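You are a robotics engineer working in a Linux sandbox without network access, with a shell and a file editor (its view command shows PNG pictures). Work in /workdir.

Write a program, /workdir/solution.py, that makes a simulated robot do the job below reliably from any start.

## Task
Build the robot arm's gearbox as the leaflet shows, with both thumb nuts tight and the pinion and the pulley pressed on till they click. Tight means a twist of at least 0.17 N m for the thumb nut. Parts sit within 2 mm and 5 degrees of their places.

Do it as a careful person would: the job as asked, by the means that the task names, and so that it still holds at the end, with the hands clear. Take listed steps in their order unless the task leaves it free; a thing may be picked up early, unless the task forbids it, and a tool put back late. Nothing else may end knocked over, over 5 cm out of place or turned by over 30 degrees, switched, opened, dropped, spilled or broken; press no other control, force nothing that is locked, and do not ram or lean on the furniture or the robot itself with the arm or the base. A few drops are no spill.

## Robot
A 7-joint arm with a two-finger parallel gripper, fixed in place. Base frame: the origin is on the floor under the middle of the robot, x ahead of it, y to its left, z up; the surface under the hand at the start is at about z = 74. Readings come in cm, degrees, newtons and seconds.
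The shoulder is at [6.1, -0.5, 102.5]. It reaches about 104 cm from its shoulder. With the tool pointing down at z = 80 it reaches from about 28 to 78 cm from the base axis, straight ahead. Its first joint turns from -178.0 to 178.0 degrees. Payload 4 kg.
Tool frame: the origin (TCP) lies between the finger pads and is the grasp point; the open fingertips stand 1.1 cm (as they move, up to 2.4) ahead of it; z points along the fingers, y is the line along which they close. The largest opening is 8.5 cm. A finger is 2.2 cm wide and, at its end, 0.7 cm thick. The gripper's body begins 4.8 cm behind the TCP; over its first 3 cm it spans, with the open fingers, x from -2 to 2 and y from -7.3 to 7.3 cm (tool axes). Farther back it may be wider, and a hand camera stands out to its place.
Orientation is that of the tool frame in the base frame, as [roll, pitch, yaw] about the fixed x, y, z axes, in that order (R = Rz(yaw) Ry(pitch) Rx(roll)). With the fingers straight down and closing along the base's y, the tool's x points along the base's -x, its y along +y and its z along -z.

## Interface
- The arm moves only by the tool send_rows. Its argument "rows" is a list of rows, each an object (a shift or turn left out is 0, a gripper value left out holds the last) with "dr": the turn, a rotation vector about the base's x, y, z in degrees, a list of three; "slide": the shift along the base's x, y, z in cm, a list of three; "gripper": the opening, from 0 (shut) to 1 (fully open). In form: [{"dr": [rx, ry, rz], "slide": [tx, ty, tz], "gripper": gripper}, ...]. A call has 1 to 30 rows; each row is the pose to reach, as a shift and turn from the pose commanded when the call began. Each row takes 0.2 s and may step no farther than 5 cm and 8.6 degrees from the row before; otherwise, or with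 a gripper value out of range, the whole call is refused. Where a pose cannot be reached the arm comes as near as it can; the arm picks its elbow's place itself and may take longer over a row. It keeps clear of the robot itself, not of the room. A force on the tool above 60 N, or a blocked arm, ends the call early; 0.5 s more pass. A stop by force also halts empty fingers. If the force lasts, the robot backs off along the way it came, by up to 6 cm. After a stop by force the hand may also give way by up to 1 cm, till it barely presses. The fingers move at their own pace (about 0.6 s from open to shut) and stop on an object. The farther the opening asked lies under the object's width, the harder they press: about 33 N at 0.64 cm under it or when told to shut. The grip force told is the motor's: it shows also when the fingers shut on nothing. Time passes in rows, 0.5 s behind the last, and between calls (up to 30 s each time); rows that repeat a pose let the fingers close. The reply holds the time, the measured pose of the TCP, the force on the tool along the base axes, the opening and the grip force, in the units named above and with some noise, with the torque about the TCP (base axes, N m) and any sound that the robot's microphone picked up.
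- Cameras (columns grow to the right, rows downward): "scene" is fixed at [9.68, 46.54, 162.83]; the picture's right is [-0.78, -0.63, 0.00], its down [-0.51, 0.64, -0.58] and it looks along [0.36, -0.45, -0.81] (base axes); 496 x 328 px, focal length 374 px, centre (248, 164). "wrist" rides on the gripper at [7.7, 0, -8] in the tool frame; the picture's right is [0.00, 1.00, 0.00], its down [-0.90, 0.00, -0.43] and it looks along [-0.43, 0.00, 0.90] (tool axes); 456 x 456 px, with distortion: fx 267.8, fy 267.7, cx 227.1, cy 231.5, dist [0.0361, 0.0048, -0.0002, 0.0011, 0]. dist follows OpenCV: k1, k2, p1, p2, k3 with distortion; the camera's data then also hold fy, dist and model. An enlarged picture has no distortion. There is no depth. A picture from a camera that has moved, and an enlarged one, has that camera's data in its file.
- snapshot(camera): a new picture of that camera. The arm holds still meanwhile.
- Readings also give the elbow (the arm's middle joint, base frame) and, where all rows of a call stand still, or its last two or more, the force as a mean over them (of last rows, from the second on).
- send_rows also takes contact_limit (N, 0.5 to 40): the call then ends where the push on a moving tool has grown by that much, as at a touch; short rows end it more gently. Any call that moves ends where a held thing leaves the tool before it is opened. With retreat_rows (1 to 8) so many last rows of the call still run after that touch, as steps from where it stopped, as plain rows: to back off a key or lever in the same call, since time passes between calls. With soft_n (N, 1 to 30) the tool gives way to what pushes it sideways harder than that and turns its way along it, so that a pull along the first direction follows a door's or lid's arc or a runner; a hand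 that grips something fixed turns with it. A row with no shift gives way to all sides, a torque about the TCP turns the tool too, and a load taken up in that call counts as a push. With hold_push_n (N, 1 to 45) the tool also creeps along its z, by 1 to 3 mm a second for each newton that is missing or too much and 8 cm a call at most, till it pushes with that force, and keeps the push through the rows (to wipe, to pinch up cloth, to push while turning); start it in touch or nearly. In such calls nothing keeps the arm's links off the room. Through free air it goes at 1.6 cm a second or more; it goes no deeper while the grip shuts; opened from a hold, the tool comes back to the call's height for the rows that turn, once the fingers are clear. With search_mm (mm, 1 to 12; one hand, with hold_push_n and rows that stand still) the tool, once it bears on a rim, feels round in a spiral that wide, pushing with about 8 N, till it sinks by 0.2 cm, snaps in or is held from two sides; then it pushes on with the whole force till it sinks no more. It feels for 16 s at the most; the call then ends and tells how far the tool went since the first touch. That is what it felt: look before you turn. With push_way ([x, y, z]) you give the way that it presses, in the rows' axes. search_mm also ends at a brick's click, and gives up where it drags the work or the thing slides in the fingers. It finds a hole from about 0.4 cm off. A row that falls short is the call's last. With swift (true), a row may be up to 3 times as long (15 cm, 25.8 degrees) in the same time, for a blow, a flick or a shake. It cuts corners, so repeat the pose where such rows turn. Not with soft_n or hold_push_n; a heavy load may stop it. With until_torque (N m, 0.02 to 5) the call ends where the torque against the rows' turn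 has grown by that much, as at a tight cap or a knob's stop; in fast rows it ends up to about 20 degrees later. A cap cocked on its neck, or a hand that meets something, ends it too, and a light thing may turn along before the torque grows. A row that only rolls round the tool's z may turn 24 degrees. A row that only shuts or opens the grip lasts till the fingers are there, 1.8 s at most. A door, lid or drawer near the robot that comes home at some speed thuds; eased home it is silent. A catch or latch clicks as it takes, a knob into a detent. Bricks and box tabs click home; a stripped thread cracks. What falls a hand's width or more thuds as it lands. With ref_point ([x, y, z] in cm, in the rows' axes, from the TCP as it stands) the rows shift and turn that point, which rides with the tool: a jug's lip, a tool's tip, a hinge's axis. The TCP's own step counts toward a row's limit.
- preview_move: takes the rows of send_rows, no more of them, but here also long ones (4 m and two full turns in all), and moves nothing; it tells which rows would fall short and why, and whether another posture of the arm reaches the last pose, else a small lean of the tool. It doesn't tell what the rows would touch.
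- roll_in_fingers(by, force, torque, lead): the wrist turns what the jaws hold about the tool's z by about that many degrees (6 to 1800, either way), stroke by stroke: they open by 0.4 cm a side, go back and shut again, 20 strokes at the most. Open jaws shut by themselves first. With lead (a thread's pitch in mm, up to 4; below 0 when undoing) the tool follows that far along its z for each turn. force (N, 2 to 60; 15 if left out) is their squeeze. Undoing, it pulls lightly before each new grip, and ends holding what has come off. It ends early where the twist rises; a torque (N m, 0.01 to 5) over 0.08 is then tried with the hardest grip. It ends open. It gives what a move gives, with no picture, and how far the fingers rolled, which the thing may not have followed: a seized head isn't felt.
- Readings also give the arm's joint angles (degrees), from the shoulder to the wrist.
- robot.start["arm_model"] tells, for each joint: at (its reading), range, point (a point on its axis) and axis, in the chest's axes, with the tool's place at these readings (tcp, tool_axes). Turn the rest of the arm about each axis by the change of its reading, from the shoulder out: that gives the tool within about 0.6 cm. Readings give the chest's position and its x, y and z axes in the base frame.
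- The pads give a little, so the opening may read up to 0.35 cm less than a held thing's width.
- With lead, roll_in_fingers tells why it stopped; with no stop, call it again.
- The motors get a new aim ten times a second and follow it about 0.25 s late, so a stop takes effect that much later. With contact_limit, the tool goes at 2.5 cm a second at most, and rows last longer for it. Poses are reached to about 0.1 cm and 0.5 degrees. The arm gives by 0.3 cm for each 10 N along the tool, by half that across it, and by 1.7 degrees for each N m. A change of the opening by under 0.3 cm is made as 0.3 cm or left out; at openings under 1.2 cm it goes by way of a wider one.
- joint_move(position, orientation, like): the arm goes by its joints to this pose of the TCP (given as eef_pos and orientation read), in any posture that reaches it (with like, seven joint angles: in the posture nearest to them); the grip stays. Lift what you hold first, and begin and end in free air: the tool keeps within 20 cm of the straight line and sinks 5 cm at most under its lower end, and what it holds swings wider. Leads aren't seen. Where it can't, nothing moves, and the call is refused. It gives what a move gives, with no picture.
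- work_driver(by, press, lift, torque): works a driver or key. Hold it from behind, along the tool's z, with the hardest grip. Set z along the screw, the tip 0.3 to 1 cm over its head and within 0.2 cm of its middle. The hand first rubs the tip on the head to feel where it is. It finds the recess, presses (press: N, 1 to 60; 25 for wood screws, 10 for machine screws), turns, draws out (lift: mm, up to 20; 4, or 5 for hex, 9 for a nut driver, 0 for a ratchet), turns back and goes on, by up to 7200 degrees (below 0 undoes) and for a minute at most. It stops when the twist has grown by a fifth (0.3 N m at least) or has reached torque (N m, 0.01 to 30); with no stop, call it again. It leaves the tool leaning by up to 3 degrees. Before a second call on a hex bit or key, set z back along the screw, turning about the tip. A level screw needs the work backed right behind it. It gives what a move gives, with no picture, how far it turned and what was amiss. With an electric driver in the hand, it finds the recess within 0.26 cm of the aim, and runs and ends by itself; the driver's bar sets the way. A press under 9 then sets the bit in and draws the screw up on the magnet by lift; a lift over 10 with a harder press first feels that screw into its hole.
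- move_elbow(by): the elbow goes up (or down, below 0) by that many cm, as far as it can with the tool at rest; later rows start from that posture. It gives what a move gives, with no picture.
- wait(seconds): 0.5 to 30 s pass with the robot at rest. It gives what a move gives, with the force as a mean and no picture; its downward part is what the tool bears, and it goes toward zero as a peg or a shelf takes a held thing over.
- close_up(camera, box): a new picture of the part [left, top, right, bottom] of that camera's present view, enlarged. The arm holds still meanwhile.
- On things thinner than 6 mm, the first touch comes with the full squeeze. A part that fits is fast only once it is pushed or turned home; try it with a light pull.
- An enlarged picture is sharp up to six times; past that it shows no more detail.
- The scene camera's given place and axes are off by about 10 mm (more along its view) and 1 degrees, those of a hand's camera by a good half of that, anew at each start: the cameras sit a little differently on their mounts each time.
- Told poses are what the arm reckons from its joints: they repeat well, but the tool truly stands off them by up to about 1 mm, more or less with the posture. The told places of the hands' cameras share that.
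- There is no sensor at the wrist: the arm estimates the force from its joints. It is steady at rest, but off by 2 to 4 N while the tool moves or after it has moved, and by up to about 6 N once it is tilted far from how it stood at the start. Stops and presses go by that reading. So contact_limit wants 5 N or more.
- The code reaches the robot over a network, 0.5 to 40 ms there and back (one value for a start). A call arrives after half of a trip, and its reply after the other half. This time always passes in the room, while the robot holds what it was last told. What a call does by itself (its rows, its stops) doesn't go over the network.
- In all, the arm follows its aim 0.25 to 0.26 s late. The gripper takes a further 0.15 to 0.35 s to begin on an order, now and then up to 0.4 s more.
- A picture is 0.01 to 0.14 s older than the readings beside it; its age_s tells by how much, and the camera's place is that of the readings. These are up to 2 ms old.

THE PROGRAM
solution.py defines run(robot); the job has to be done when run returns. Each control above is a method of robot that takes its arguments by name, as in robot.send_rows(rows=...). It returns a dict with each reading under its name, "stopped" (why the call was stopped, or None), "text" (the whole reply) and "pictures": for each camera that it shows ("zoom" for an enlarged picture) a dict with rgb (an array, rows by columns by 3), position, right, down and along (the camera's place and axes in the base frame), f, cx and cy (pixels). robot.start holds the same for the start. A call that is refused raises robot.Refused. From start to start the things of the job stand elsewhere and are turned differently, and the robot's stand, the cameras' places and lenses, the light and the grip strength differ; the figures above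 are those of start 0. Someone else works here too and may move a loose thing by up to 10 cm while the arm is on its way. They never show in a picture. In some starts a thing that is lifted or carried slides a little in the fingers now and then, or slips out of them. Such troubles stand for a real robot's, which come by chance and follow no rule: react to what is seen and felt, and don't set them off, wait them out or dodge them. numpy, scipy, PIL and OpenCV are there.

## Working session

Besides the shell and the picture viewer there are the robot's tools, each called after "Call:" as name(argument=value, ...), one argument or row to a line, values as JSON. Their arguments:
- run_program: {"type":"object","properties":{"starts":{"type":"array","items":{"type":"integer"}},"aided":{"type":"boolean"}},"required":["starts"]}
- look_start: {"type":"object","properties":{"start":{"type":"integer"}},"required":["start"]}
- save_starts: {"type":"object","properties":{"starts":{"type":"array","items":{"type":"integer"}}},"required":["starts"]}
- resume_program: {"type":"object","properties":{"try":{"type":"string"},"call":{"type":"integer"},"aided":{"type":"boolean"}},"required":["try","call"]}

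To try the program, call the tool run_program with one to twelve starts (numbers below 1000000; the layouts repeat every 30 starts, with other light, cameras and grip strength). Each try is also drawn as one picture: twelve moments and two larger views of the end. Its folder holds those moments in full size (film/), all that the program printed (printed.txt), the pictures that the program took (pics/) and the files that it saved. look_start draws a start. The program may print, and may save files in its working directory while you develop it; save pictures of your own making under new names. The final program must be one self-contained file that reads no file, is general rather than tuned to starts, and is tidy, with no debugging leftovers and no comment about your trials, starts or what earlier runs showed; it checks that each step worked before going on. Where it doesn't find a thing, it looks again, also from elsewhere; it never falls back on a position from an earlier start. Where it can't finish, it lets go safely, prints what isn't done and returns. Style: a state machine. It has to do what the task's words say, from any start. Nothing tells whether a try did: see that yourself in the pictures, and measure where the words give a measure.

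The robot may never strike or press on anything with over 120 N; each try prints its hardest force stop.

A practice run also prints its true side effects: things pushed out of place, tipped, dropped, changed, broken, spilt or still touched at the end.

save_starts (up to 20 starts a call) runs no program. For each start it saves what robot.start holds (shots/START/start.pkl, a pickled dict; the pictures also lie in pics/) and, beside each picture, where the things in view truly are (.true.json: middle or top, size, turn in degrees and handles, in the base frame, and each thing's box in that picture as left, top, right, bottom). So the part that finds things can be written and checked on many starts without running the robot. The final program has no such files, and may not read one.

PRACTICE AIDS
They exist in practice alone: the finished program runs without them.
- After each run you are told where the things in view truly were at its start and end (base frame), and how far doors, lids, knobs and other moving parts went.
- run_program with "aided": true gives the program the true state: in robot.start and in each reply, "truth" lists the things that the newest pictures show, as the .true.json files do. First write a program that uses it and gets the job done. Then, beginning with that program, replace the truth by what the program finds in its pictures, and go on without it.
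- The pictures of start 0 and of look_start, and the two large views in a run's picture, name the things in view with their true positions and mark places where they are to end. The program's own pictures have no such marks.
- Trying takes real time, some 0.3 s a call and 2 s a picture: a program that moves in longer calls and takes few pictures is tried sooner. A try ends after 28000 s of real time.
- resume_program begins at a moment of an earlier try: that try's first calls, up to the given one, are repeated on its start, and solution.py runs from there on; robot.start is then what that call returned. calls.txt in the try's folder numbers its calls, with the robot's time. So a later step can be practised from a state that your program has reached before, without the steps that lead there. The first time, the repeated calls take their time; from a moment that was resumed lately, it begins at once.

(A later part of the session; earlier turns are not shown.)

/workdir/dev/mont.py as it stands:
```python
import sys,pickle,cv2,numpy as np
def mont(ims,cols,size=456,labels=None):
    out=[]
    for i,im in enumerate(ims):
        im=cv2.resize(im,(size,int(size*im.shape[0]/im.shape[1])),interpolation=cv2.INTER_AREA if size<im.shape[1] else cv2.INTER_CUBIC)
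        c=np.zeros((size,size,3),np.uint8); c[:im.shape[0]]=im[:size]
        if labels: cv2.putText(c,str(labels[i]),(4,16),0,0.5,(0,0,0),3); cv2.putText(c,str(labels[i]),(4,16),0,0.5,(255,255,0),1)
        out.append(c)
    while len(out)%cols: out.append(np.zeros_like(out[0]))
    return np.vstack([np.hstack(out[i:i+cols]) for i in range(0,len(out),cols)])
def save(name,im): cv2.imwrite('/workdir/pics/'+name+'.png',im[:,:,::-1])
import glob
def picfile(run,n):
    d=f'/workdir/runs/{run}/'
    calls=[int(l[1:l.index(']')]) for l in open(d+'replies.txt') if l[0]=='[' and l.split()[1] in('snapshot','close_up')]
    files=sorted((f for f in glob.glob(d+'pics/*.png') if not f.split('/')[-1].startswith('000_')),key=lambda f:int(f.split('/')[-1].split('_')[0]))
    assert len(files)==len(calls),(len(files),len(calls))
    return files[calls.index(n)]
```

```bash
cd /workdir/dev; cat p7_job.py; cat dbg.py
```

```text
# ---------------------------------------------------------------- the job

@dataclass
class Step:
    """A part of the leaflet. Heights are those of its foot over the frame's."""
    name: str
    kind: str
    x: float                # its place along the frame
    seat: float             # its height at home
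    peg: str                # what it goes onto or into
    entry: float            # its height where it first meets that
    slide: float = 0.0      # the last bit that it slides by itself, where the fingers have no room
    meshes: str = None      # the gear whose small teeth it meets
    pressed: bool = False


STEPS = [
    Step("pinion", "pinion", MOTOR, BOSS, "shaft", MOTOR_TOP, pressed=True),
    Step("axle 1", "axle", AXLES[0], AXLE_FOOT, "hole", BOSS),
    Step("axle 2", "axle", AXLES[1], AXLE_FOOT, "hole", BOSS),
    Step("axle 3", "axle", AXLES[2], AXLE_FOOT, "hole", BOSS),
    Step("gear on axle 1", "double gear", AXLES[0], BOSS, "axle 1", AXLE_TOP, meshes="pinion"),
    Step("spacer on axle 2", "short spacer", AXLES[1], BOSS, "axle 2", AXLE_TOP, slide=0.9),
    Step("spacer on axle 3", "long spacer", AXLES[2], BOSS, "axle 3", AXLE_TOP),
    Step("gear on axle 2", "double gear", AXLES[1], BOSS + 1.2, "axle 2", AXLE_TOP, meshes="gear on axle 1"),
    Step("spacer on axle 1", "short spacer", AXLES[0], BOSS + 2.3, "axle 1", AXLE_TOP),
    Step("output gear", "output gear", AXLES[2], BOSS + 2.4, "axle 3", AXLE_TOP, meshes="gear on axle 2"),
    Step("pillar 1", "pillar", STUDS[0], PLATE, "stud", STUD_TOP),
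    Step("pillar 2", "pillar", STUDS[1], PLATE, "stud", STUD_TOP),
    Step("bridge", "bridge", 0.0, PLATE + 3.7, "frame", STUD_TOP),
    Step("thumb nut 1", "thumb nut", STUDS[0], PLATE + 4.7, "stud", STUD_TOP, slide=0.5),
    Step("thumb nut 2", "thumb nut", STUDS[1], PLATE + 4.7, "stud", STUD_TOP, slide=0.5),
    Step("bearing", "bearing", AXLES[2], PLATE + 4.2, "output gear", BOSS + 5.1),
    Step("pulley", "pulley", AXLES[2], BOSS + 5.2, "output gear", BOSS + 6.4, pressed=True),
]

# Lookouts over the table: azimuth, distance from the shoulder, and lean of the hand.
LOOKOUTS = [(-24, 36, 11), (6, 36, 11), (38, 36, 11), (48, 56, 23), (26, 56, 23), (4, 56, 23), (-18, 56, 23)]
MORE_LOOKOUTS = [(-38, 50, 20), (-8, 46, 16), (16, 46, 16), (60, 42, 14), (64, 58, 26), (36, 62, 32), (-28, 62, 32)]
NUT_TORQUE = 0.25
FIRM_GRIP = (0.5, 0.5, 0.02, 0.2, 0.3, 10.0)


class Builder:
    """The state machine. Each state is a method that does its work and gives the next state."""

    def __init__(self, robot):
        self.robot, self.arm, self.room = robot, Arm(robot), Room()
        self.eyes = Eyes(robot, self.arm)
        self.gearbox, self.fitted = None, {}
        self.part = self.load = self.goal = self.missed_at = None
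        self.setbacks = self.clicks = 0

    def run(self):
        state = self.survey
        while state:
            note("--", state.__name__, self.step.name if self.step else "")  # DBG
            try:
                state = state()
            except (Trouble, self.robot.Refused) as trouble:
                print(f"{self.step.name if self.step else 'end'}: {trouble}")
                note("TROUBLE", trouble, self.arm.stopped, truth_of(self))  # DBG
                self.setbacks += 1
                state = self.recover if self.setbacks <= 10 else self.give_up if self.setbacks <= 13 else None
        undone = [step.name for step in STEPS if step.name not in self.fitted]
        print("Not done: " + ", ".join(undone) if undone else "The gearbox is built.")

    # ---- helpers

    @property
    def step(self):
        return STEPS[len(self.fitted)] if len(self.fitted) < len(STEPS) else None

    @property
    def opening(self):
        return GRIPS[self.step.kind][1] + JAW_ROOM

    @property
    def span(self):
        return 2 * SHAPES[self.step.kind].ball[1] + 1

    def holding(self):
        return self.load is not None and abs(self.arm.width - GRIPS[self.load.kind][1]) < 0.3

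    def held(self):
        return self.load.carried_by(Thing("fingers", self.arm.position, self.arm.axes, shape=Shape()))

    def go(self, position, yaw, lean=0.0, opening=None):
        if not self.room.travel(self.arm, position, yaw, lean, opening, self.load):
            raise Trouble("the hand did not get to its place")

    def set_gearbox(self, pose):
        self.room.forget(self.gearbox)
        self.gearbox = Thing("frame", pose.position, pose.axes, pose.score,
                             Assembly([Thing("frame", np.zeros(3)), *self.fitted.values()]))
        self.room.things.append(self.gearbox)

    def work_yaw(self):
        """The hand's yaw over the gearbox: the fingers close across it."""
        around = azimuth(self.gearbox.world([self.step.x, 0, 0]))
        return around + wrap(self.gearbox.yaw - around, 180)

    def look_from(self, lookout):
        around, out, lean = lookout
        self.go(at_height(SHOULDER + out * heading(around), TABLE + 36), around, lean,
                None if self.load else FULL_OPENING)
        view = self.eyes.snapshot()
        if self.load:
            view.blind |= view.cover([self.held()], 4)
        return view

    def find_large_things(self, views):
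        """Looks for the bridge and for the rack with its axles, as far as they are still wanted."""
        room = self.room
        for kind, top in (("bridge", 1.0), ("rack", 1.8)):
            if kind in self.fitted:
                continue
            others = [thing for thing in room.having("frame", "leaflet", "bridge") if thing.kind != kind]
            thing = find_flat(views, Thing(kind, np.zeros(3)), top, others)
            note(kind, thing.position, thing.yaw, thing.score)  # DBG
            if thing.score > 0.3:
                room.forget(*room.having(kind))
                room.things.append(thing)
                if kind == "rack" and "axle 3" not in self.fitted:
                    room.forget(*room.having("axle"))
                    room.things += [Thing("axle", thing.world([x, 0, RACK_FLOOR])) for x in RACK_SLOTS]

    def take_stock(self, view, least=1.8):
        """Looks closely at all that stands out in a view from here and is not known yet."""
        room = self.room
        known = [thing for thing in room.things if thing.kind != "unknown"]
        for point, width, strength in find_spots(view, known):
            if strength < least or not view.shows(view.project(point), 12):
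                continue
            if any(apart(thing.middle, point) < RADII[thing.kind] + 0.8 for thing in room.having(*LOOKS)):
                continue
            close = self.eyes.zoom(point, 9.0) if width < 7 else None
            thing = identify(close, point) if close else None
            if close: sketch("spot", close, [thing])  # DBG
            if thing and any(apart(other.middle, thing.middle) < 1.0 for other in room.having(*LOOKS)):
                continue
            if not thing and strength > 2.5 and width > 1.2 and apart(point, SHOULDER) > 34:
                thing = Thing("unknown", at_height(point, TABLE), shape=Shape().drum(0.55 * width, 0, min(width, 12)))
            if thing:
                room.forget(*[other for other in room.having("unknown") if apart(other.position, thing.position) < 2.5])
                room.things.append(thing)

    def see_load(self):
        """Fits the held part in a picture, for it may have slid. Gives it and the fingers."""
        view = self.eyes.zoom(self.held().middle, self.span + 1)
        hand = self.eyes.hand(view, self.arm.width)
        expected = self.load.carried_by(hand)
        held = refine([view], expected, FIRM_GRIP, hand.axes, [hand])
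        pads = hand.world([0, 0, tip_reach(self.arm.width) - 0.5])
        slid = match(view, [guess.moved(hand.axes[:, 2] * deeper, hand.axes[:, 1] * pitch, pads)
                            for guess in spins(expected)[:5] for deeper in (-0.4, 0, 0.4, 0.8, 1.2)
                            for pitch in range(-24, 25, 6)], 1.0, [hand], hand.axes[:, 2])
        for _ in range(2):
            slid = refine([view], slid, (1, 0.3, 1, 0.5, 8, 10), hand.axes, [hand])
        firm, loose = held.relative_to(hand), slid.relative_to(hand)
        note("load", self.load.position, self.load.score, "firm", firm.position, upright_lean(firm), firm.score,  # DBG
             "loose", loose.position, upright_lean(loose), loose.score)  # DBG
        if np.linalg.norm(held.position - expected.position) > 0.08 or slid.score > 1.2 * held.score:
            held = max(held, slid, key=lambda thing: thing.score * (1.1 if thing is slid else 1))
            note("SLID", truth_of(self))  # DBG
        sketch("held", view, [held], [hand])  # DBG
        self.load = held.relative_to(hand)
        return held, hand

    def see_gearbox(self, view, screens):
        box = match(view, [self.gearbox], 0.6, screens)
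        box = refine([view], box, (0.5, 0.5, 0, 0, 0, 0.15), screens=screens)
        note("box", self.gearbox.local(box.position), box.yaw - self.gearbox.yaw, box.score)  # DBG
        return box

    def over_seat(self):
        """How high the held part stands over its seat."""
        return self.held().position[2] - self.goal.position[2]

    # ---- states

    def survey(self):
        arm, room = self.arm, self.room
        around, out, lean = LOOKOUTS[0]
        arm.unfold(at_height(SHOULDER + out * heading(around), TABLE + 36), around, lean)
        lookouts = LOOKOUTS + (MORE_LOOKOUTS if self.setbacks else [])
        views = [self.look_from(lookout) for lookout in lookouts]
        frame = find_frame(views)
        note("frame", frame and (frame.position, frame.yaw, frame.score))  # DBG
        room.things = [frame] if frame else []
        frame = frame and self.eyes.calibrate(frame, room)
        if not frame:
            raise Trouble("the frame was not found")
        for view in views:
            view.remount(self.eyes.mount)
        room.things = find_leaflets(views)
        self.set_gearbox(frame)
        self.find_large_things(views)
        for lookout in lookouts:
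            self.take_stock(self.look_from(lookout))
        note("STOCK", [(t.kind, t.position[:2].round(1).tolist()) for t in room.things])  # DBG
        return self.fetch

    def fetch(self):
        """Goes over the step's part and makes sure where it stands."""
        parts = self.room.having(self.step.kind)
        if not parts:
            return self.search
        part = min(parts, key=lambda thing: apart(thing.position, self.gearbox.position))
        position, yaw, lean = self.room.plan_grasp(part)
        self.go(*within_reach(position + (HEIGHTS[part.kind] + 4) * UP, yaw, lean), self.opening)
        view = self.eyes.zoom(part.middle, self.span + 2)
        screens = [self.eyes.hand(view, self.arm.width), *self.room.having("rack")]
        self.part = locate(view, part, 1.2, screens)
        sketch("look", view, [self.part], screens)  # DBG
        merit = self.part.score / 0.7 if part.kind == "bridge" else likeness(view, self.part)
        note("look", self.part.position - part.position, self.part.score, merit, "lean", lean)  # DBG
        self.room.forget(part)
        if merit < 0.55:
            self.missed_at = part.position
            raise Trouble(f"the {part.kind} is not where it was")
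        self.room.things.append(self.part)
        return self.pick

    def search(self):
        """Looks for the step's part where it went missing, and then all over the table."""
        kind, near, self.missed_at = self.step.kind, self.missed_at, None
        lookouts = LOOKOUTS + MORE_LOOKOUTS
        if near is not None:
            lookouts = [(azimuth(near) + aside, np.clip(apart(near, SHOULDER) - 4, 34, 60), 16)
                        for aside in (0, 20, -20)] + lookouts
        before = self.room.having(kind)
        for count, lookout in enumerate(lookouts):
            view = self.look_from(lookout)
            if kind in ("bridge", "axle"):
                self.find_large_things([view])
            self.take_stock(view, 1.8 if count < 3 else 1.3)
            if any(thing not in before for thing in self.room.having(kind)) or (before and count >= 2):
                return self.fetch
        self.setbacks += 4
        raise Trouble(f"the {kind} is nowhere to be seen")

    def pick(self):
        arm, part = self.arm, self.part
        position, yaw, lean = self.room.plan_grasp(part)
        self.go(*within_reach(position + (HEIGHTS[part.kind] - GRIPS[part.kind][0] + 0.8) * UP, yaw, lean), self.opening)
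        if not arm.line(position, hand_axes(yaw, lean), step=0.4, contact_limit=10):
            raise Trouble(f"the fingers met something at the {part.kind}")
        arm.grip(0)
        if abs(arm.width - GRIPS[part.kind][1]) > 0.2:
            self.room.forget(part)
            self.missed_at = part.position
            raise Trouble(f"the fingers missed the {part.kind}")
        view = self.eyes.zoom(part.middle, self.span + 1)
        hand = self.eyes.hand(view, arm.width)
        screens = [hand, *self.room.having("rack")]
        held = part.moved(-hand.axes[:, 1] * hand.local(part.middle)[1])
        held = refine([view], match(view, spins(held), 0.15, screens), FIRM_GRIP, hand.axes, screens)
        sketch("grip", view, [held], screens)  # DBG
        self.load = held.relative_to(hand)
        note("grip", arm.width, self.load.position, held.score)  # DBG
        self.room.forget(part)
        arm.rise(3.0 if part.position[2] < TABLE + 1 else CARRY_HEIGHT - part.position[2])
        return self.aim if abs(lean) < 12 or part.kind == "axle" else self.set_down

    def set_down(self):
        """Stands the held part on a free place, for a better grip."""
        arm = self.arm
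        for height in (1.5, 0.6):
            position, yaw, lean = self.room.plan_set_down(self.load, arm.yaw, arm.position)
            self.go(position + height * UP, yaw, lean)
            self.see_load()
        arm.line(arm.aim - 2.0 * UP, step=0.15, contact_limit=6)
        part = self.held()
        self.room.things.append(Thing(part.kind, at_height(part.position, TABLE), turn(UP * part.yaw)))
        self.let_go()
        return self.fetch if self.setbacks <= 10 else self.give_up

    def let_go(self):
        self.arm.grip(self.opening)
        self.load = None
        self.arm.rise(HEIGHTS[self.step.kind] - GRIPS[self.step.kind][0] + 1.5, 0.5)

    def aim(self):
        """Carries the part over the gearbox and measures it and its peg from one stand."""
        arm, step = self.arm, self.step
        yaw, x = self.work_yaw(), step.x
        aside = -heading(yaw) * max(RADII[step.kind] + 0.9 - (CARRY_HEIGHT - TABLE - step.entry) / 2, 0)
        if step.kind == "bridge":
            yaw = self.gearbox.yaw + (0 if self.load.axes[0, 0] > 0 else 180)
            aside, x = 4.2 * heading(yaw + 90), STUDS[1] * np.sign(self.load.axes[0, 0])
        lean = upright_lean(self.load)
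        self.go(at_height(self.gearbox.world([step.x, 0, 0]) + aside, CARRY_HEIGHT)
                - hand_axes(yaw, lean) @ self.load.position, yaw, lean)
        held, hand = self.see_load()
        if abs(upright_lean(self.load)) > 12 and step.kind != "axle":
            return self.set_down
        view = self.eyes.zoom(self.gearbox.world([x, 0, step.entry]), 12 if step.kind == "bridge" else 7)
        box = peg = self.see_gearbox(view, [hand, held])
        sketch("peg", view, [box], [hand, held])  # DBG
        if box.score < 0.22:
            return self.find_gearbox
        if step.peg != "frame":
            expected = self.fitted.get(step.peg) or Thing(step.peg, [x, 0, step.entry])
            others = [thing.carried_by(box) for thing in self.fitted.values() if thing is not expected]
            peg = refine([view], expected.carried_by(box), (0.1, 0.1, 0, 0, 0, 0), screens=[hand, held, *others])
            note("peg", box.local(peg.position) - expected.position, peg.score)  # DBG
        self.set_gearbox(box)
        spin = 0.0
        if step.meshes:
            mate = self.fitted[step.meshes].yaw / TOOTH_PITCH["pinion"]
            spin = wrap(box.yaw + 180 + (0.5 - mate) * TOOTH_PITCH[step.kind] - held.yaw, TOOTH_PITCH[step.kind])
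        elif step.kind == "bridge":
            spin = wrap(box.yaw - held.yaw)
        self.goal = Thing(step.kind, at_height(peg.position, box.position[2] + step.seat) + arm.position - hand.position,
                          turn(UP * (held.yaw + spin)))
        return self.insert

    def find_gearbox(self):
        """Finds the gearbox anew after it has been moved."""
        views = [self.look_from(lookout) for lookout in LOOKOUTS[:3]]
        box = find_flat(views, self.gearbox, PLATE, self.room.having("leaflet"))
        if box.score > 0.25:
            self.set_gearbox(box.moved([0, 0, self.gearbox.position[2] - box.position[2]]))
        raise Trouble("the gearbox was not where it had been")

    def insert(self):
        """Lowers the part by touch, feeling for the hole or the teeth's gaps where it bears."""
        arm, step, goal = self.arm, self.step, self.goal
        yaw, lean = arm.yaw + wrap(goal.yaw - self.held().yaw), upright_lean(self.load)
        axes, offset = hand_axes(yaw, lean if abs(lean) > 1.5 else 0.0), np.zeros(3)
        for height in (CARRY_HEIGHT - goal.position[2], step.entry - step.seat + 1.0, step.entry - step.seat + 0.4):
            foot = goal.position + height * UP
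            if not arm.line(foot - axes @ self.load.position + offset, axes, step=1.0, contact_limit=12):
                raise Trouble(f"the {step.kind} met something on its way down")
            offset += 0.6 * at_height(foot - self.held().position, 0)
        self.clicks = arm.clicks
        for attempt, twist in enumerate((0, 5, -10, 13, -16)):
            overrun = 0.3 if step.slide == 0 or step.kind == "thumb nut" else 0.0
            arm.line(arm.aim - (self.over_seat() - step.slide + overrun) * UP, step=0.15, contact_limit=6)
            note("insert", self.held().position - goal.position, arm.force, bool(arm.stopped))  # DBG
            if not self.holding():
                raise Trouble(f"the {step.kind} slipped out")
            if self.over_seat() < step.slide + (0.15 if step.meshes or attempt == 0 else 0.3):
                break
            if step.meshes and self.over_seat() < 1.6:
                arm.line(arm.aim + 0.2 * UP, turn(UP * (twist or 2)) @ arm.aim_axes)
            elif attempt < 2:
                arm.push(16 if step.pressed else 10, search_mm=3)
                tell("search", arm); note("   ", self.held().position - goal.position)  # DBG
                if self.over_seat() < step.slide + 0.3:
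                    break
        if self.over_seat() > (0.6 if step.pressed else step.slide + 0.3):
            raise Trouble(f"the {step.kind} does not go home")
        if step.pressed and arm.clicks == self.clicks:
            arm.push(18)
            tell("push", arm); note("   ", self.held().position - goal.position)  # DBG
        self.part = Thing(step.kind, self.gearbox.world([step.x, 0, step.seat]), turn(UP * self.held().yaw))
        if step.kind == "thumb nut":
            arm.grip(self.opening)
            self.load = None
            return self.tighten
        self.let_go()
        return self.press if step.pressed and arm.clicks == self.clicks else self.check

    def press(self):
        """Presses the part home with the shut fingertips."""
        arm, top = self.arm, self.goal.position + HEIGHTS[self.step.kind] * UP
        arm.line(top + (tip_reach(0) + 1.5) * UP, hand_axes(arm.yaw))
        arm.grip(0)
        arm.line(arm.aim - 2.0 * UP, step=0.15, contact_limit=6)
        for force in (25, 35, 45):
            if arm.clicks == self.clicks:
                arm.push(force, 14)
                tell("press", arm); note("   ", arm.position - top - tip_reach(0) * UP)  # DBG
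        arm.rise(3.5, 0.5)
        return self.check

    def tighten(self):
        """Runs the nut down its thread till the twist is reached."""
        arm = self.arm
        seated = self.goal.position + (GRIPS["thumb nut"][0] + tip_reach(GRIPS["thumb nut"][1])) * UP
        for _ in range(6):
            arm.line(at_height(seated, max(arm.position[2], seated[2])), hand_axes(arm.yaw))
            arm.read(self.robot.roll_in_fingers(by=1800, force=15, torque=NUT_TORQUE, lead=1.0))
            arm.trust_readings()
            tell("roll", arm); note("   ", arm.position - seated)  # DBG
            if arm.stopped and "torque" in arm.stopped:
                break
        self.let_go()
        return self.check

    def check(self):
        """Looks whether the part sits at home."""
        step, placed = self.step, self.part
        self.go(at_height(placed.position, CARRY_HEIGHT + 2.5), self.work_yaw(), 0, max(5.0, self.opening))
        view = self.eyes.zoom(placed.middle, self.span + 3)
        hand = self.eyes.hand(view, self.arm.width)
        box = self.see_gearbox(view, [hand, placed])
        placed = Thing(step.kind, box.world([step.x, 0, step.seat]), placed.axes)
        seen = match(view, [guess.moved(UP * z) for guess in spins(placed) for z in np.arange(-0.25, 2, 0.125)],
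                     0.03, [hand, box])
        seen = refine([view], seen, (0.02, 0.02, 1, 1, 1, 10), screens=[hand, box], prior=placed.moved(
            twist=UP * wrap(seen.yaw - placed.yaw)))
        seen = phase_small_teeth(view, seen, [hand, box])
        sketch("check", view, [seen], [hand, box])  # DBG
        merit = seen.score / 0.7 if step.kind == "bridge" else likeness(view, seen)
        proud = seen.position[2] - placed.position[2]
        note("check", proud, seen.tilt, seen.score, merit, truth_of(self))  # DBG
        if merit < 0.5:
            self.missed_at = placed.position
            raise Trouble(f"the {step.kind} is not at its place")
        if proud > 0.35:
            self.room.things.append(seen)
            raise Trouble(f"the {step.kind} stands proud")
        self.fitted[step.name] = Thing(step.kind, [step.x, 0, step.seat], turn(UP * (seen.yaw - box.yaw)))
        self.set_gearbox(box)
        self.setbacks = 0
        return self.fetch if self.step else self.withdraw

    def recover(self):
        """Gets the hand into free air and takes the step up again."""
        arm = self.arm
        arm.trust_readings()
        if self.gearbox is None:
            return self.survey
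        if self.load is not None and not self.holding():
            self.missed_at, self.load = arm.position, None
        if self.load is None and self.step and arm.width < self.opening - 0.3:
            arm.grip(self.opening)
        low = self.held().position[2] if self.load else arm.position[2] - tip_reach(arm.width)
        if low < CARRY_HEIGHT - 1:
            arm.rise(CARRY_HEIGHT - low if apart(arm.position, SHOULDER) < 64 else 3.0)
        if not self.step:
            return self.withdraw
        return self.aim if self.load else self.fetch if self.missed_at is None else self.search

    def give_up(self):
        return self.set_down if self.holding() else self.withdraw

    def withdraw(self):
        self.load = None
        self.go(at_height(SHOULDER + 40 * heading(azimuth(self.arm.position)), TABLE + 34), azimuth(self.arm.position))


def run(robot):
    robot = Spy(robot)  # DBG
    try: return Builder(robot).run()  # DBG
    except Exception: return note(traceback.format_exc()), print('CRASH')  # DBG
    Builder(robot).run()


# ---- DBG
import os, time, traceback
np.set_printoptions(precision=2, suppress=True, linewidth=200)
_LOG = open('log.txt', 'w') if not globals().get('OFFLINE') else None
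_CALLS = [0]
TRUTH = {}
def note(*a):
    s = ' '.join(('%.2f' % x) if isinstance(x, (float, np.floating)) else str(x) for x in a)
    if _LOG: _LOG.write('[%d] %s\n' % (_CALLS[0], s)); _LOG.flush()
    else: print(s)
def sketch(tag, view, things, screens=()):
    if not _LOG: return
    im = np.clip(255 * (view.rgb / 255.) ** 0.8, 0, 255).astype(np.uint8).copy()
    for t in things:
        if t is None: continue
        for u in view.project(t.edges(view.eye, screens)[0]):
            if abs(u).max() < 3000: cv2.circle(im, (int(round(u[0])), int(round(u[1]))), 1, (255, 0, 255), -1)
    cv2.imwrite('s%03d_%s.jpg' % (_CALLS[0], tag.replace(' ', '_')), im[:, :, ::-1])
class Spy:
    def __init__(self, robot):
        self._r = robot; self.start = robot.start; self.Refused = robot.Refused; self._truth(robot.start)
        self._f = open('replies.txt', 'w')
    def _truth(self, r):
        self.truth = r.get('truth') or []
        for t in self.truth: TRUTH[(t['name'], tuple(t['centre']))] = t
    def __getattr__(self, name):
        f = getattr(self._r, name)
        def call(**k):
            _CALLS[0] += 1
            r = f(**k); self._truth(r)
            short = {a: (b if a != 'rows' else (len(b), {c: np.round(d, 2).tolist() for c, d in b[-1].items()})) for a, b in k.items()}
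            lines = [l for l in r['text'].split('\n') if not l.startswith(('chest', 'elbow'))]
            self._f.write('[%d] %s %s\n    %s\n' % (_CALLS[0], name, short, ' | '.join(lines))); self._f.flush()
            return r
        return call
KIND = {'motor pinion': 'pinion', 'steel axle': 'axle', 'ball bearing': 'bearing', 'belt pulley': 'pulley', 'gearbox frame': 'frame', 'gearbox bridge': 'bridge', 'axle rack': 'rack'}
def tell(tag, arm):
    t = arm.reply['text']; extra = [l for l in t.split('\n') if not l.startswith(('clock','eef','orient','force','mean','moment','width','finger_f','joint','elbow','chest'))]
    note(tag, arm.position, 'F', arm.force, 'M', arm.reply['moment'], 'w', arm.width, extra)
def truth_of(job):
    if not job.step: return ''
    out = []
    for t in job.robot.truth:
        if KIND.get(t['name'], t['name']) == job.step.kind:
            c = np.array(t['centre'])
            out.append((t['centre'], t['tilt']) + ((job.gearbox.local(c).round(1).tolist(),) if job.gearbox is not None and apart(c, job.gearbox.position) < 13 else ()))
    return 'T ' + str(out)
```

View /workdir/pics/a.png

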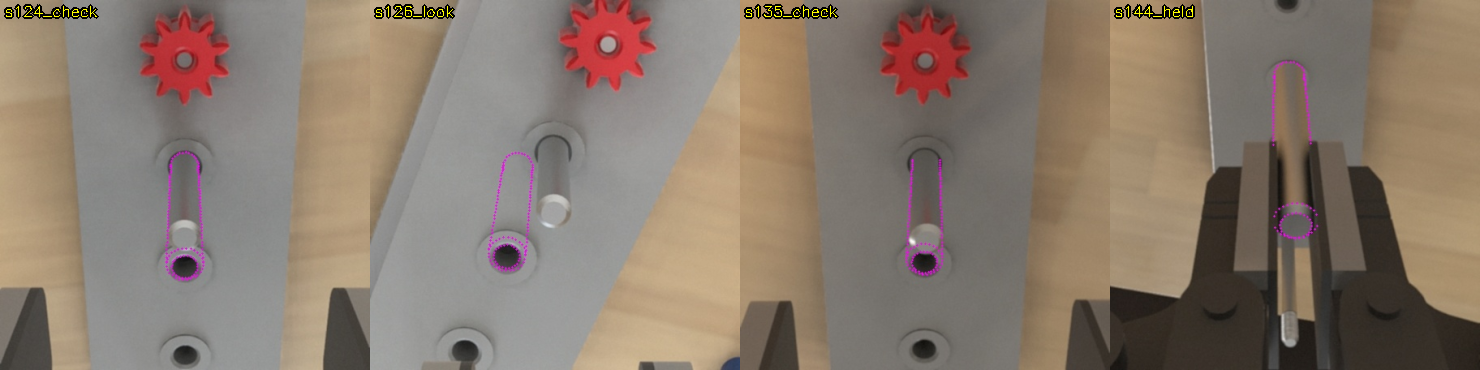

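```bash
cd /workdir; ls; ls runs | tail -8; cat dev/sk.py dev/tl.py; cat runs/014_start4/log.txt | cut -c1-220 | head -150
```

```text
__pycache__
dev
k.py
lay.py
pics
runs
shots
solution.py
start0
009_start0
010_start0
011_start0
012_start0
013_start0
014_start15
014_start2
014_start4
import sys,glob,cv2
from mont import *
run=sys.argv[1]; size=int(sys.argv[2]); ims=[];lab=[]
for n in sys.argv[3:]:
    f=sorted(glob.glob(f'/workdir/runs/{run}/s{int(n):03d}_*.jpg')) if n[0]!='r' else []
    f=f or [picfile(run,int(n.lstrip('r')))]
    for x in f: ims.append(cv2.imread(x)[:,:,::-1]); lab.append(x.split('/')[-1][:-4] if x[-3:]=='jpg' else n)
save('a',mont(ims,min(len(ims),max(1,1500//size)),size,lab))
import sys,glob,pickle,time,json; sys.path.insert(0,'/workdir/dev')
from mont import mont,save,picfile
OFFLINE=True
for _f in sorted(glob.glob('/workdir/dev/p[0-9]_*.py'))+['/workdir/dev/dbg.py']: exec(compile(open(_f).read(),_f,'exec'))
np.set_printoptions(precision=3,suppress=True,linewidth=200)
def draw(view,things,screens=(),g=0.75,up=1):
    im=np.clip(255*(view.rgb/255.)**g,0,255).astype(np.uint8).copy()
    if up!=1: im=cv2.resize(im,None,fx=up,fy=up,interpolation=cv2.INTER_CUBIC)
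    for t in things:
        if t is None: continue
        for u in (view.project(t.edges(view.eye,screens)[0])+.5)*up-.5:
            if abs(u).max()<3000: cv2.circle(im,(int(round(u[0])),int(round(u[1]))),1 if up==1 else 0,(255,0,255),-1)
    return im
def loadpic(run,n):
    f=picfile(run,n)
    p=json.load(open(f[:-4]+'.json')); p['rgb']=cv2.imread(f)[:,:,::-1].copy(); return p
[0] -- survey pinion
[15] frame (array([56.81,  3.78, 74.9 ]), -1.8461407588492456, np.float64(0.6450472773987529))
[33] mount [-0.16 -0.16  0.83  0.06  0.16 -0.03] [56.84  3.78 74.02] -1.77 [0.01 0.04 0.01 0.01 0.01 0.01 0.01 0.01 0.02]
[33] leaflet 63 [85.16 -3.45 74.  ] -83.18 30.86
[33] bridge template 0.72 0.32
[33] bridge [72.56  6.62 74.  ] -91.21 0.76
[33] rack template 0.65 0.21
[33] rack [61.79 -8.55 74.  ] 90.54 0.65
[36] identify [68.52  0.87 75.  ] [('thumb nut', 0.33), ('pillar', 0.31)]
[37] identify [ 49.66 -15.4   75.  ] [('pillar', 1.08), ('bearing', 0.19)]
[38] identify [51.44 -6.16 75.  ] [('pillar', 1.12), ('bearing', 0.18)]
[39] identify [46.73 -4.47 75.  ] [('thumb nut', 1.08), ('bearing', 0.23)]
[40] identify [ 25.84 -15.9   75.  ] [('pillar', 0.35), ('bearing', 0.21)]
[43] identify [64.42 26.4  75.  ] [('pulley', 0.97), ('pinion', -0.63)]
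[44] identify [64.66 -1.44 75.  ] [('thumb nut', 0.26), ('bearing', 0.13)]
[45] identify [60.61 14.24 75.  ] [('bearing', 1.11), ('pillar', 0.55)]
[46] identify [53.78 31.01 75.  ] [('double gear', 1.05), ('output gear', -1.38)]
[47] identify [48.53 20.48 75.  ] [('double gear', 1.07), ('output gear', -1.12)]
[48] identify [28.27 20.76 75.  ] [('thumb nut', 0.26), ('bearing', 0.07)]
[49] identify [27.82  7.67 75.  ] [('pillar', 0.34), ('bearing', 0.19)]
[52] identify [66.14 15.75 75.  ] [('short spacer', 1.03), ('pillar', 0.18)]
[53] identify [26.58  9.78 75.  ] [('pillar', 0.27), ('bearing', 0.22)]
[56] identify [61.85 56.96 75.  ] [('bearing', 0.29), ('pillar', 0.28)]
[57] identify [59.41 40.86 75.  ] [('output gear', 1.13), ('long spacer', 0.41)]
[58] identify [28.29 49.23 75.  ] [('thumb nut', 0.24), ('bearing', 0.09)]
[61] identify [84.68 28.62 75.  ] [('pinion', 1.01), ('bearing', -0.01)]
[62] identify [61.85 56.83 75.  ] [('pillar', 0.32), ('bearing', 0.22)]
[65] identify [75.39 -9.1  75.  ] [('thumb nut', 1.15), ('long spacer', 0.22)]
[66] identify [ 71.66 -24.71  75.  ] [('short spacer', 1.05), ('pillar', 0.2)]
[69] identify [ 78.96 -52.31  75.  ] [('thumb nut', 0.14), ('bearing', -0.02)]
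[70] identify [ 70.98 -32.63  75.  ] [('long spacer', 1.06), ('thumb nut', 0.36)]
[71] identify [63.31 11.19 75.  ] [('thumb nut', 0.18), ('bearing', 0.11)]
[71] STOCK [('leaflet', [85.2, -3.5]), ('frame', [56.8, 3.8]), ('bridge', [72.6, 6.6]), ('rack', [61.8, -8.6]), ('axle', [61.8, -13.0]), ('axle', [61.8, -8.6]), ('axle', [61.8, -4.2]), ('pillar', [49.3, -15.5]), ('pillar
[71] -- fetch pinion
[73] look [ 0.03 -0.01 -0.  ] 0.41 0.91 lean 28
[73] -- pick pinion
[77] grip 2.23 [-0.77  0.05  2.87] 0.47
[78] -- set_down pinion
[80] load [-0.77  0.05  2.87] 0.47 firm [-0.77  0.05  2.87] 28.07 0.45 loose [-1.1   0.05  2.8 ] 40.11 0.49
[82] load [-0.77  0.05  2.87] 0.45 firm [-0.77  0.05  2.87] 28.14 0.43 loose [-1.11  0.05  2.82] 40.11 0.49
[85] -- fetch pinion
[87] look [-0.13  0.03  0.  ] 0.45 1.00 lean 0
[87] -- pick pinion
[91] grip 2.27 [0.08 0.03 2.67] 0.46
[92] -- aim pinion
[94] load [0.08 0.03 2.67] 0.46 firm [0.08 0.03 2.67] -0.01 0.44 loose [0.08 0.03 2.68] -0.33 0.44
[95] box [-0.01  0.    0.  ] 0.02 0.73
[95] peg [ 0. -0.  0.] 0.66
[95] -- insert pinion
[99] insert [-0.    0.    0.11] [ 0.7  0.4 -1.3] True
[100] push [51.27  3.96 83.1 ] F [-4.9 -1.8 17.6] M [0.19, 0.24, 0.06] w 2.27 []
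[100]     [0.   0.   0.08]
[102] -- press pinion
[106] press [51.38  3.85 84.07] F [-6.4  0.9 24.8] M [-0.26, 0.44, 0.06] w 0.00 ['heard: snap']
[106]     [ 0.02 -0.07 -0.06]
[107] -- check pinion
[109] box [-0.01  0.01  0.  ] 0.01 0.76
[109] check 0.03 1.36 0.40 0.88 T [([51.3, 4.0, 81.0], 0, [-5.5, 0.0, 7.0])]
[109] -- fetch axle 1
[111] look [-0. -0.  0.] 0.77 1.15 lean 0
[111] -- pick axle 1
[115] grip 0.79 [0.07 0.06 5.13] 0.59
[116] -- aim axle 1
[118] load [0.07 0.06 5.13] 0.59 firm [0.07 0.05 5.13] -0.09 0.59 loose [-0.52  0.06  5.86] -2.91 0.47
[119] box [ 0.04 -0.02 -0.  ] -0.03 0.71
[119] peg [ 0. -0.  0.] 0.89
[119] -- insert axle 1
[123] insert [ 0.   -0.01  0.02] [1.1 0.4 1.7] False
[125] -- check axle 1
[127] box [-0.03  0.03 -0.  ] -0.01 0.67
[127] check -0.02 0.16 0.66 1.07 T [([54.7, 3.9, 81.9], 0, [-2.2, 0.1, 7.9]), ([61.8, -8.5, 77.3], 0), ([61.9, -12.9, 77.3], 0)]
[127] -- fetch axle 2
[129] look [-0.01 -0.03 -0.  ] 0.75 1.15 lean 0
[129] -- pick axle 2
[133] grip 0.79 [0.1  0.07 5.16] 0.60
[134] -- aim axle 2
[136] load [0.1  0.07 5.16] 0.60 firm [0.12 0.04 5.15] -0.10 0.58 loose [-0.69  0.09  5.7 ] 1.78 0.49
[137] box [ 0.01 -0.01 -0.  ] -0.03 0.83
[137] peg [ 0. -0. -0.] 0.90
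[137] -- insert axle 2
[141] insert [0.01 0.02 1.07] [ 0.2 -1.2 -0.5] True
[142] search [58.06  3.76 84.17] F [-0.3  0.4 -1. ] M [-0.06, -0.11, 0.14] w 0.79 ['the tool went since the first touch: [-0.02, 0.0, -1.11]', 'stopped in row 10: it sank and bears again, or is held from two sides; the c
[142]     [-0.03  0.03 -0.04]
[144] -- check axle 2
[146] box [ 0. -0. -0.] 0.01 0.66
[146] check -0.07 0.24 0.72 1.15 T [([54.7, 3.9, 81.9], 0, [-2.1, 0.0, 7.9]), ([58.1, 3.8, 81.9], 0, [1.3, 0.1, 7.9]), ([61.9, -12.9, 77.3], 0)]
[146] -- fetch axle 3
[148] look [-0.05 -0.03 -0.  ] 0.77 1.15 lean 0
[148] -- pick axle 3
[152] grip 0.79 [0.11 0.07 5.17] 0.69
[153] -- aim axle 3
[155] load [0.11 0.07 5.17] 0.69 firm [0.12 0.03 5.17] 0.02 0.61 loose [-0.82  0.08  5.77] 2.63 0.52
[156] box [ 0.01 -0.02 -0.  ] 0.04 0.84
[156] peg [-0. -0.  0.] 0.88
[156] -- insert axle 3
[160] insert [ 0.01  0.   -0.02] [-0.9 -1.9  3.8] False
[162] -- check axle 3
[164] box [-0.01  0.01  0.  ] 0.00 0.69
[164] check -0.06 0.45 0.79 1.15 T [([54.7, 3.9, 81.9], 0, [-2.1, 0.1, 7.9]), ([58.1, 3.8, 81.9], 0, [1.3, 0.1, 7.9]), ([61.5, 3.7, 81.9], 0, [4.7, 0.1, 7.9])]
[164] -- fetch gear on axle 1
[166] look [0.06 0.02 0.01] 0.41 1.03 lean 0
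[166] -- pick gear on axle 1
[170] grip 2.27 [0.1  0.03 3.62] 0.42
[171] -- aim gear on axle 1
[173] load [0.1  0.03 3.62] 0.42 firm [0.1  0.03 3.62] 0.03 0.40 loose [0.1  0.03 3.63] -0.02 0.40
[174] box [0.02 0.04 0.  ] 0.03 0.65
[174] peg [-0.  0. -0.] 0.76
[174] -- insert gear on axle 1
[179] insert [0.01 0.03 0.01] [ 0.7 -0.9 -2.6] True
[181] -- check gear on axle 1
[183] box [-0.   -0.04  0.  ] -0.07 0.58
[183] check 0.04 0.20 0.41 1.01 T [([54.7, 3.9, 81.4], 0, [-2.2, 0.0, 7.4]), ([53.9, 31.3, 75.1], 0)]
[183] -- fetch spacer on axle 2
[185] look [ 0.03 -0.03  0.  ] 0.88 1.13 lean 0
[185] -- pick spacer on axle 2
[189] grip 1.40 [0.07 0.03 2.68] 0.69
[190] -- aim spacer on axle 2
[192] load [0.07 0.03 2.68] 0.69 firm [0.08 0.03 2.67] 0.09 0.70 loose [0.12 0.03 2.63] -0.00 0.72
[193] box [ 0.02  0.03 -0.  ] -0.11 0.51
[193] peg [ 0.01 -0.    0.  ] 0.64
[193] -- insert spacer on axle 2
[197] insert [-0.02  0.02  0.96] [ 0.6 -2.3 -2.2] False
[199] -- check spacer on axle 2
[201] box [-0.03 -0.01 -0.  ] -0.02 0.56
[201] check -0.02 0.36 0.81 1.04 T [([58.1, 3.8, 80.9], 0, [1.2, 0.0, 6.9]), ([71.7, -24.7, 74.6], 0)]
[201] -- fetch spacer on axle 3
[203] look [-0.02  0.02 -0.03] 0.84 1.15 lean 8
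[203] -- pick spacer on axle 3
[207] grip 1.37 [-0.25  0.03  3.35] 0.73
[208] -- aim spacer on axle 3
[210] load [-0.25  0.03  3.35] 0.73 firm [-0.28  0.04  3.33] 7.98 0.63 loose [-0.2   0.03  3.21] 8.26 0.70
[211] box [ 0.01 -0.03 -0.  ] 0.12 0.59
[211] peg [ 0. -0. -0.] 0.65
[211] -- insert spacer on axle 3
[216] insert [-0.01 -0.01 -0.13] [-1.4 -2.4  1.9] False
[218] -- check spacer on axle 3
[220] box [ 0.   -0.01 -0.  ] 0.03 0.59
[220] check -0.02 0.24 0.82 1.12 T [([61.5, 3.7, 81.5], 0, [4.7, 0.1, 7.5])]
[220] -- fetch gear on axle 2
[222] look [ 0.08 -0.02 -0.  ] 0.42 1.04 lean 0
[222] -- pick gear on axle 2
[226] grip 2.27 [0.1  0.03 3.61] 0.40
[227] -- aim gear on axle 2
[229] load [0.1  0.03 3.61] 0.40 firm [0.11 0.03 3.6 ] -0.00 0.39 loose [0.13 0.03 3.58] -0.11 0.40
[230] box [ 0.01  0.04 -0.  ] -0.03 0.47
[230] peg [0. 0. 0.] 0.81
[230] -- insert gear on axle 2
[234] insert [ 0.05 -0.02 -0.06] [-0.5 -1.   1.4] False
[236] -- check gear on axle 2
[238] box [0.   0.01 0.  ] -0.07 0.49
```

```bash
cd /workdir; cat runs/014_start4/log.txt | cut -c1-250 | sed -n 150,260p
```

```text
[238] box [0.   0.01 0.  ] -0.07 0.49
[238] check -0.10 0.38 0.39 0.98 T [([54.7, 3.9, 81.4], 0, [-2.2, 0.0, 7.4]), ([58.2, 3.8, 82.6], 0, [1.3, 0.1, 8.6])]
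[238] -- fetch spacer on axle 1
[240] look [-0.04  0.07 -0.02] 0.87 1.11 lean 0
[240] -- pick spacer on axle 1
[244] grip 1.40 [0.09 0.03 2.67] 0.63
[245] -- aim spacer on axle 1
[247] load [0.09 0.03 2.67] 0.63 firm [0.1  0.03 2.66] 0.32 0.69 loose [0.15 0.03 2.6 ] 0.43 0.73
[248] box [ 0.02 -0.02  0.  ] 0.13 0.39
[248] peg [0.01 0.01 0.  ] 0.69
[248] -- insert spacer on axle 1
[252] insert [ 0.06  0.01 -0.02] [-0.2 -2.4  1. ] False
[254] -- check spacer on axle 1
[256] box [-0.05  0.02  0.  ] -0.00 0.39
[256] check -0.08 0.11 0.78 0.89 T [([58.1, 3.8, 80.9], 0, [1.2, 0.1, 6.9]), ([54.8, 3.9, 83.2], 0, [-2.1, 0.1, 9.2])]
[256] -- fetch output gear
[258] look [-0.04  0.03  0.  ] 0.40 1.00 lean 0
[258] -- pick output gear
[262] grip 1.69 [0.12 0.05 3.66] 0.42
[263] -- aim output gear
[265] load [0.12 0.05 3.66] 0.42 firm [0.15 0.05 3.65] -0.79 0.42 loose [0.17 0.06 3.64] -1.01 0.42
[266] box [ 0.04 -0.03  0.  ] -0.08 0.55
[266] peg [-0.   -0.01  0.  ] 0.71
[266] -- insert output gear
[270] insert [0.06 0.02 0.07] [-0.2 -2.3  0.7] False
[272] -- check output gear
[274] box [-0.    0.03 -0.  ] 0.01 0.47
[274] check 0.05 0.26 0.41 1.02 T [([61.5, 3.7, 84.7], 0, [4.6, 0.1, 10.7])]
[274] -- fetch pillar 1
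[276] look [-0.01 -0.07 -0.05] 0.89 1.11 lean 0
[276] -- pick pillar 1
[280] grip 1.69 [0.07 0.03 4.13] 0.64
[281] -- aim pillar 1
[283] load [0.07 0.03 4.13] 0.64 firm [0.08 0.02 4.11] 0.14 0.68 loose [0.1  0.02 4.07] 0.38 0.70
[284] box [-0.02 -0.01 -0.  ] 0.05 0.77
[284] peg [-0.01 -0.   -0.  ] 0.65
[284] -- insert pillar 1
[288] insert [ 0.02 -0.01  5.62] [ 0.1 -1.8 -2.4] True
[289] search [47.46  4.13 84.28] F [-1.6 -1.3 -3. ] M [0.23, -0.3, 0.15] w 1.69 ['the tool went since the first touch: [-0.21, 0.05, -0.01]', 'stopped in row 10: it sank and bears again, or is held from two sides; the commanded pose is now the measur
[289]     [-0.12  0.05 -0.09]
[291] -- check pillar 1
[293] box [-0.14 -0.05 -0.  ] -0.54 0.52
[293] check -0.07 0.25 0.78 0.97 T [([49.4, -15.5, 75.8], 0), ([47.6, 4.2, 82.0], 0, [-9.3, 0.1, 8.0])]
[293] -- fetch pillar 2
[295] look [-0.   -0.01 -0.04] 0.89 1.11 lean 0
[295] -- pick pillar 2
[299] grip 1.69 [0.1  0.04 4.09] 0.70
[300] -- aim pillar 2
[302] load [0.1  0.04 4.09] 0.70 firm [0.11 0.03 4.08] 0.14 0.70 loose [0.12 0.03 4.05] 0.29 0.72
[303] box [-0.01 -0.14 -0.  ] -0.53 0.50
[303] peg [ 0.01 -0.   -0.  ] 0.60
[303] -- insert pillar 2
[308] insert [ 0.02  0.01 -0.07] [-1.8  0.   2.6] False
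[310] -- check pillar 2
[312] box [ 0.03  0.09 -0.  ] -0.12 0.52
[312] check -0.09 0.14 0.74 0.92 T [([66.0, 3.2, 82.0], 0, [9.3, 0.1, 8.0]), ([47.6, 4.2, 82.0], 0, [-9.1, 0.2, 8.0])]
[312] -- fetch bridge
[314] look [-0.09 -0.04  0.01] 0.74 1.06 lean 34
[314] -- pick bridge
[318] grip 4.79 [-0.84  0.02  2.56] 0.79
[319] -- set_down bridge
[321] load [-0.84  0.02  2.56] 0.79 firm [-0.88  0.03  2.61] 33.66 0.46 loose [-1.02  0.02  2.8 ] 34.13 0.77
[321] SLID T [([45.9, 24.9, 75.6], 0)]
[323] load [-1.02  0.02  2.8 ] 0.77 firm [-1.02  0.02  2.8 ] 34.13 0.76 loose [-1.02  0.02  2.8 ] 34.13 0.76
[326] -- fetch bridge
[329] look [-0.09  0.05 -0.02] 0.77 1.10 lean 0
[329] -- pick bridge
[333] grip 4.79 [0.03 0.02 2.29] 0.80
[334] -- aim bridge
[334] TROUBLE the hand did not get to its place None T [([45.9, 25.0, 77.6], 0)]
[334] -- recover bridge
[335] -- aim bridge
[335] TROUBLE the hand did not get to its place None T [([45.9, 24.9, 88.5], 0)]
[335] -- recover bridge
[335] -- aim bridge
[335] TROUBLE the hand did not get to its place None T [([45.9, 24.9, 88.5], 0)]
[335] -- recover bridge
[335] -- aim bridge
[335] TROUBLE the hand did not get to its place None T [([45.9, 24.9, 88.5], 0)]
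[335] -- recover bridge
[335] -- aim bridge
[335] TROUBLE the hand did not get to its place None T [([45.9, 24.9, 88.5], 0)]
[335] -- recover bridge
[335] -- aim bridge
[335] TROUBLE the hand did not get to its place None T [([45.9, 24.9, 88.5], 0)]
[335] -- recover bridge
[335] -- aim bridge
[335] TROUBLE the hand did not get to its place None T [([45.9, 24.9, 88.5], 0)]
[335] -- recover bridge
[335] -- aim bridge
[335] TROUBLE the hand did not get to its place None T [([45.9, 24.9, 88.5], 0)]
[335] -- recover bridge
[335] -- aim bridge
[335] TROUBLE the hand did not get to its place None T [([45.9, 24.9, 88.5], 0)]
[335] -- recover bridge
[335] -- aim bridge
[335] TROUBLE the hand did not get to its place None T [([45.9, 24.9, 88.5], 0)]
[335] -- recover bridge
[335] -- aim bridge
[335] TROUBLE the hand did not get to its place None T [([45.9, 24.9, 88.5], 0)]
[335] -- give_up bridge
[335] -- set_down bridge
[337] load [0.03 0.02 2.29] 0.80 firm [0.03 0.02 2.28] -0.03 0.80 loose [0.03 0.02 2.28] -0.03 0.80
[339] load [0.03 0.02 2.28] 0.80 firm [0.03 0.02 2.28] -0.03 0.81 loose [0.03 0.02 2.28] -0.03 0.81
[342] -- give_up bridge
[342] -- withdraw bridge
```

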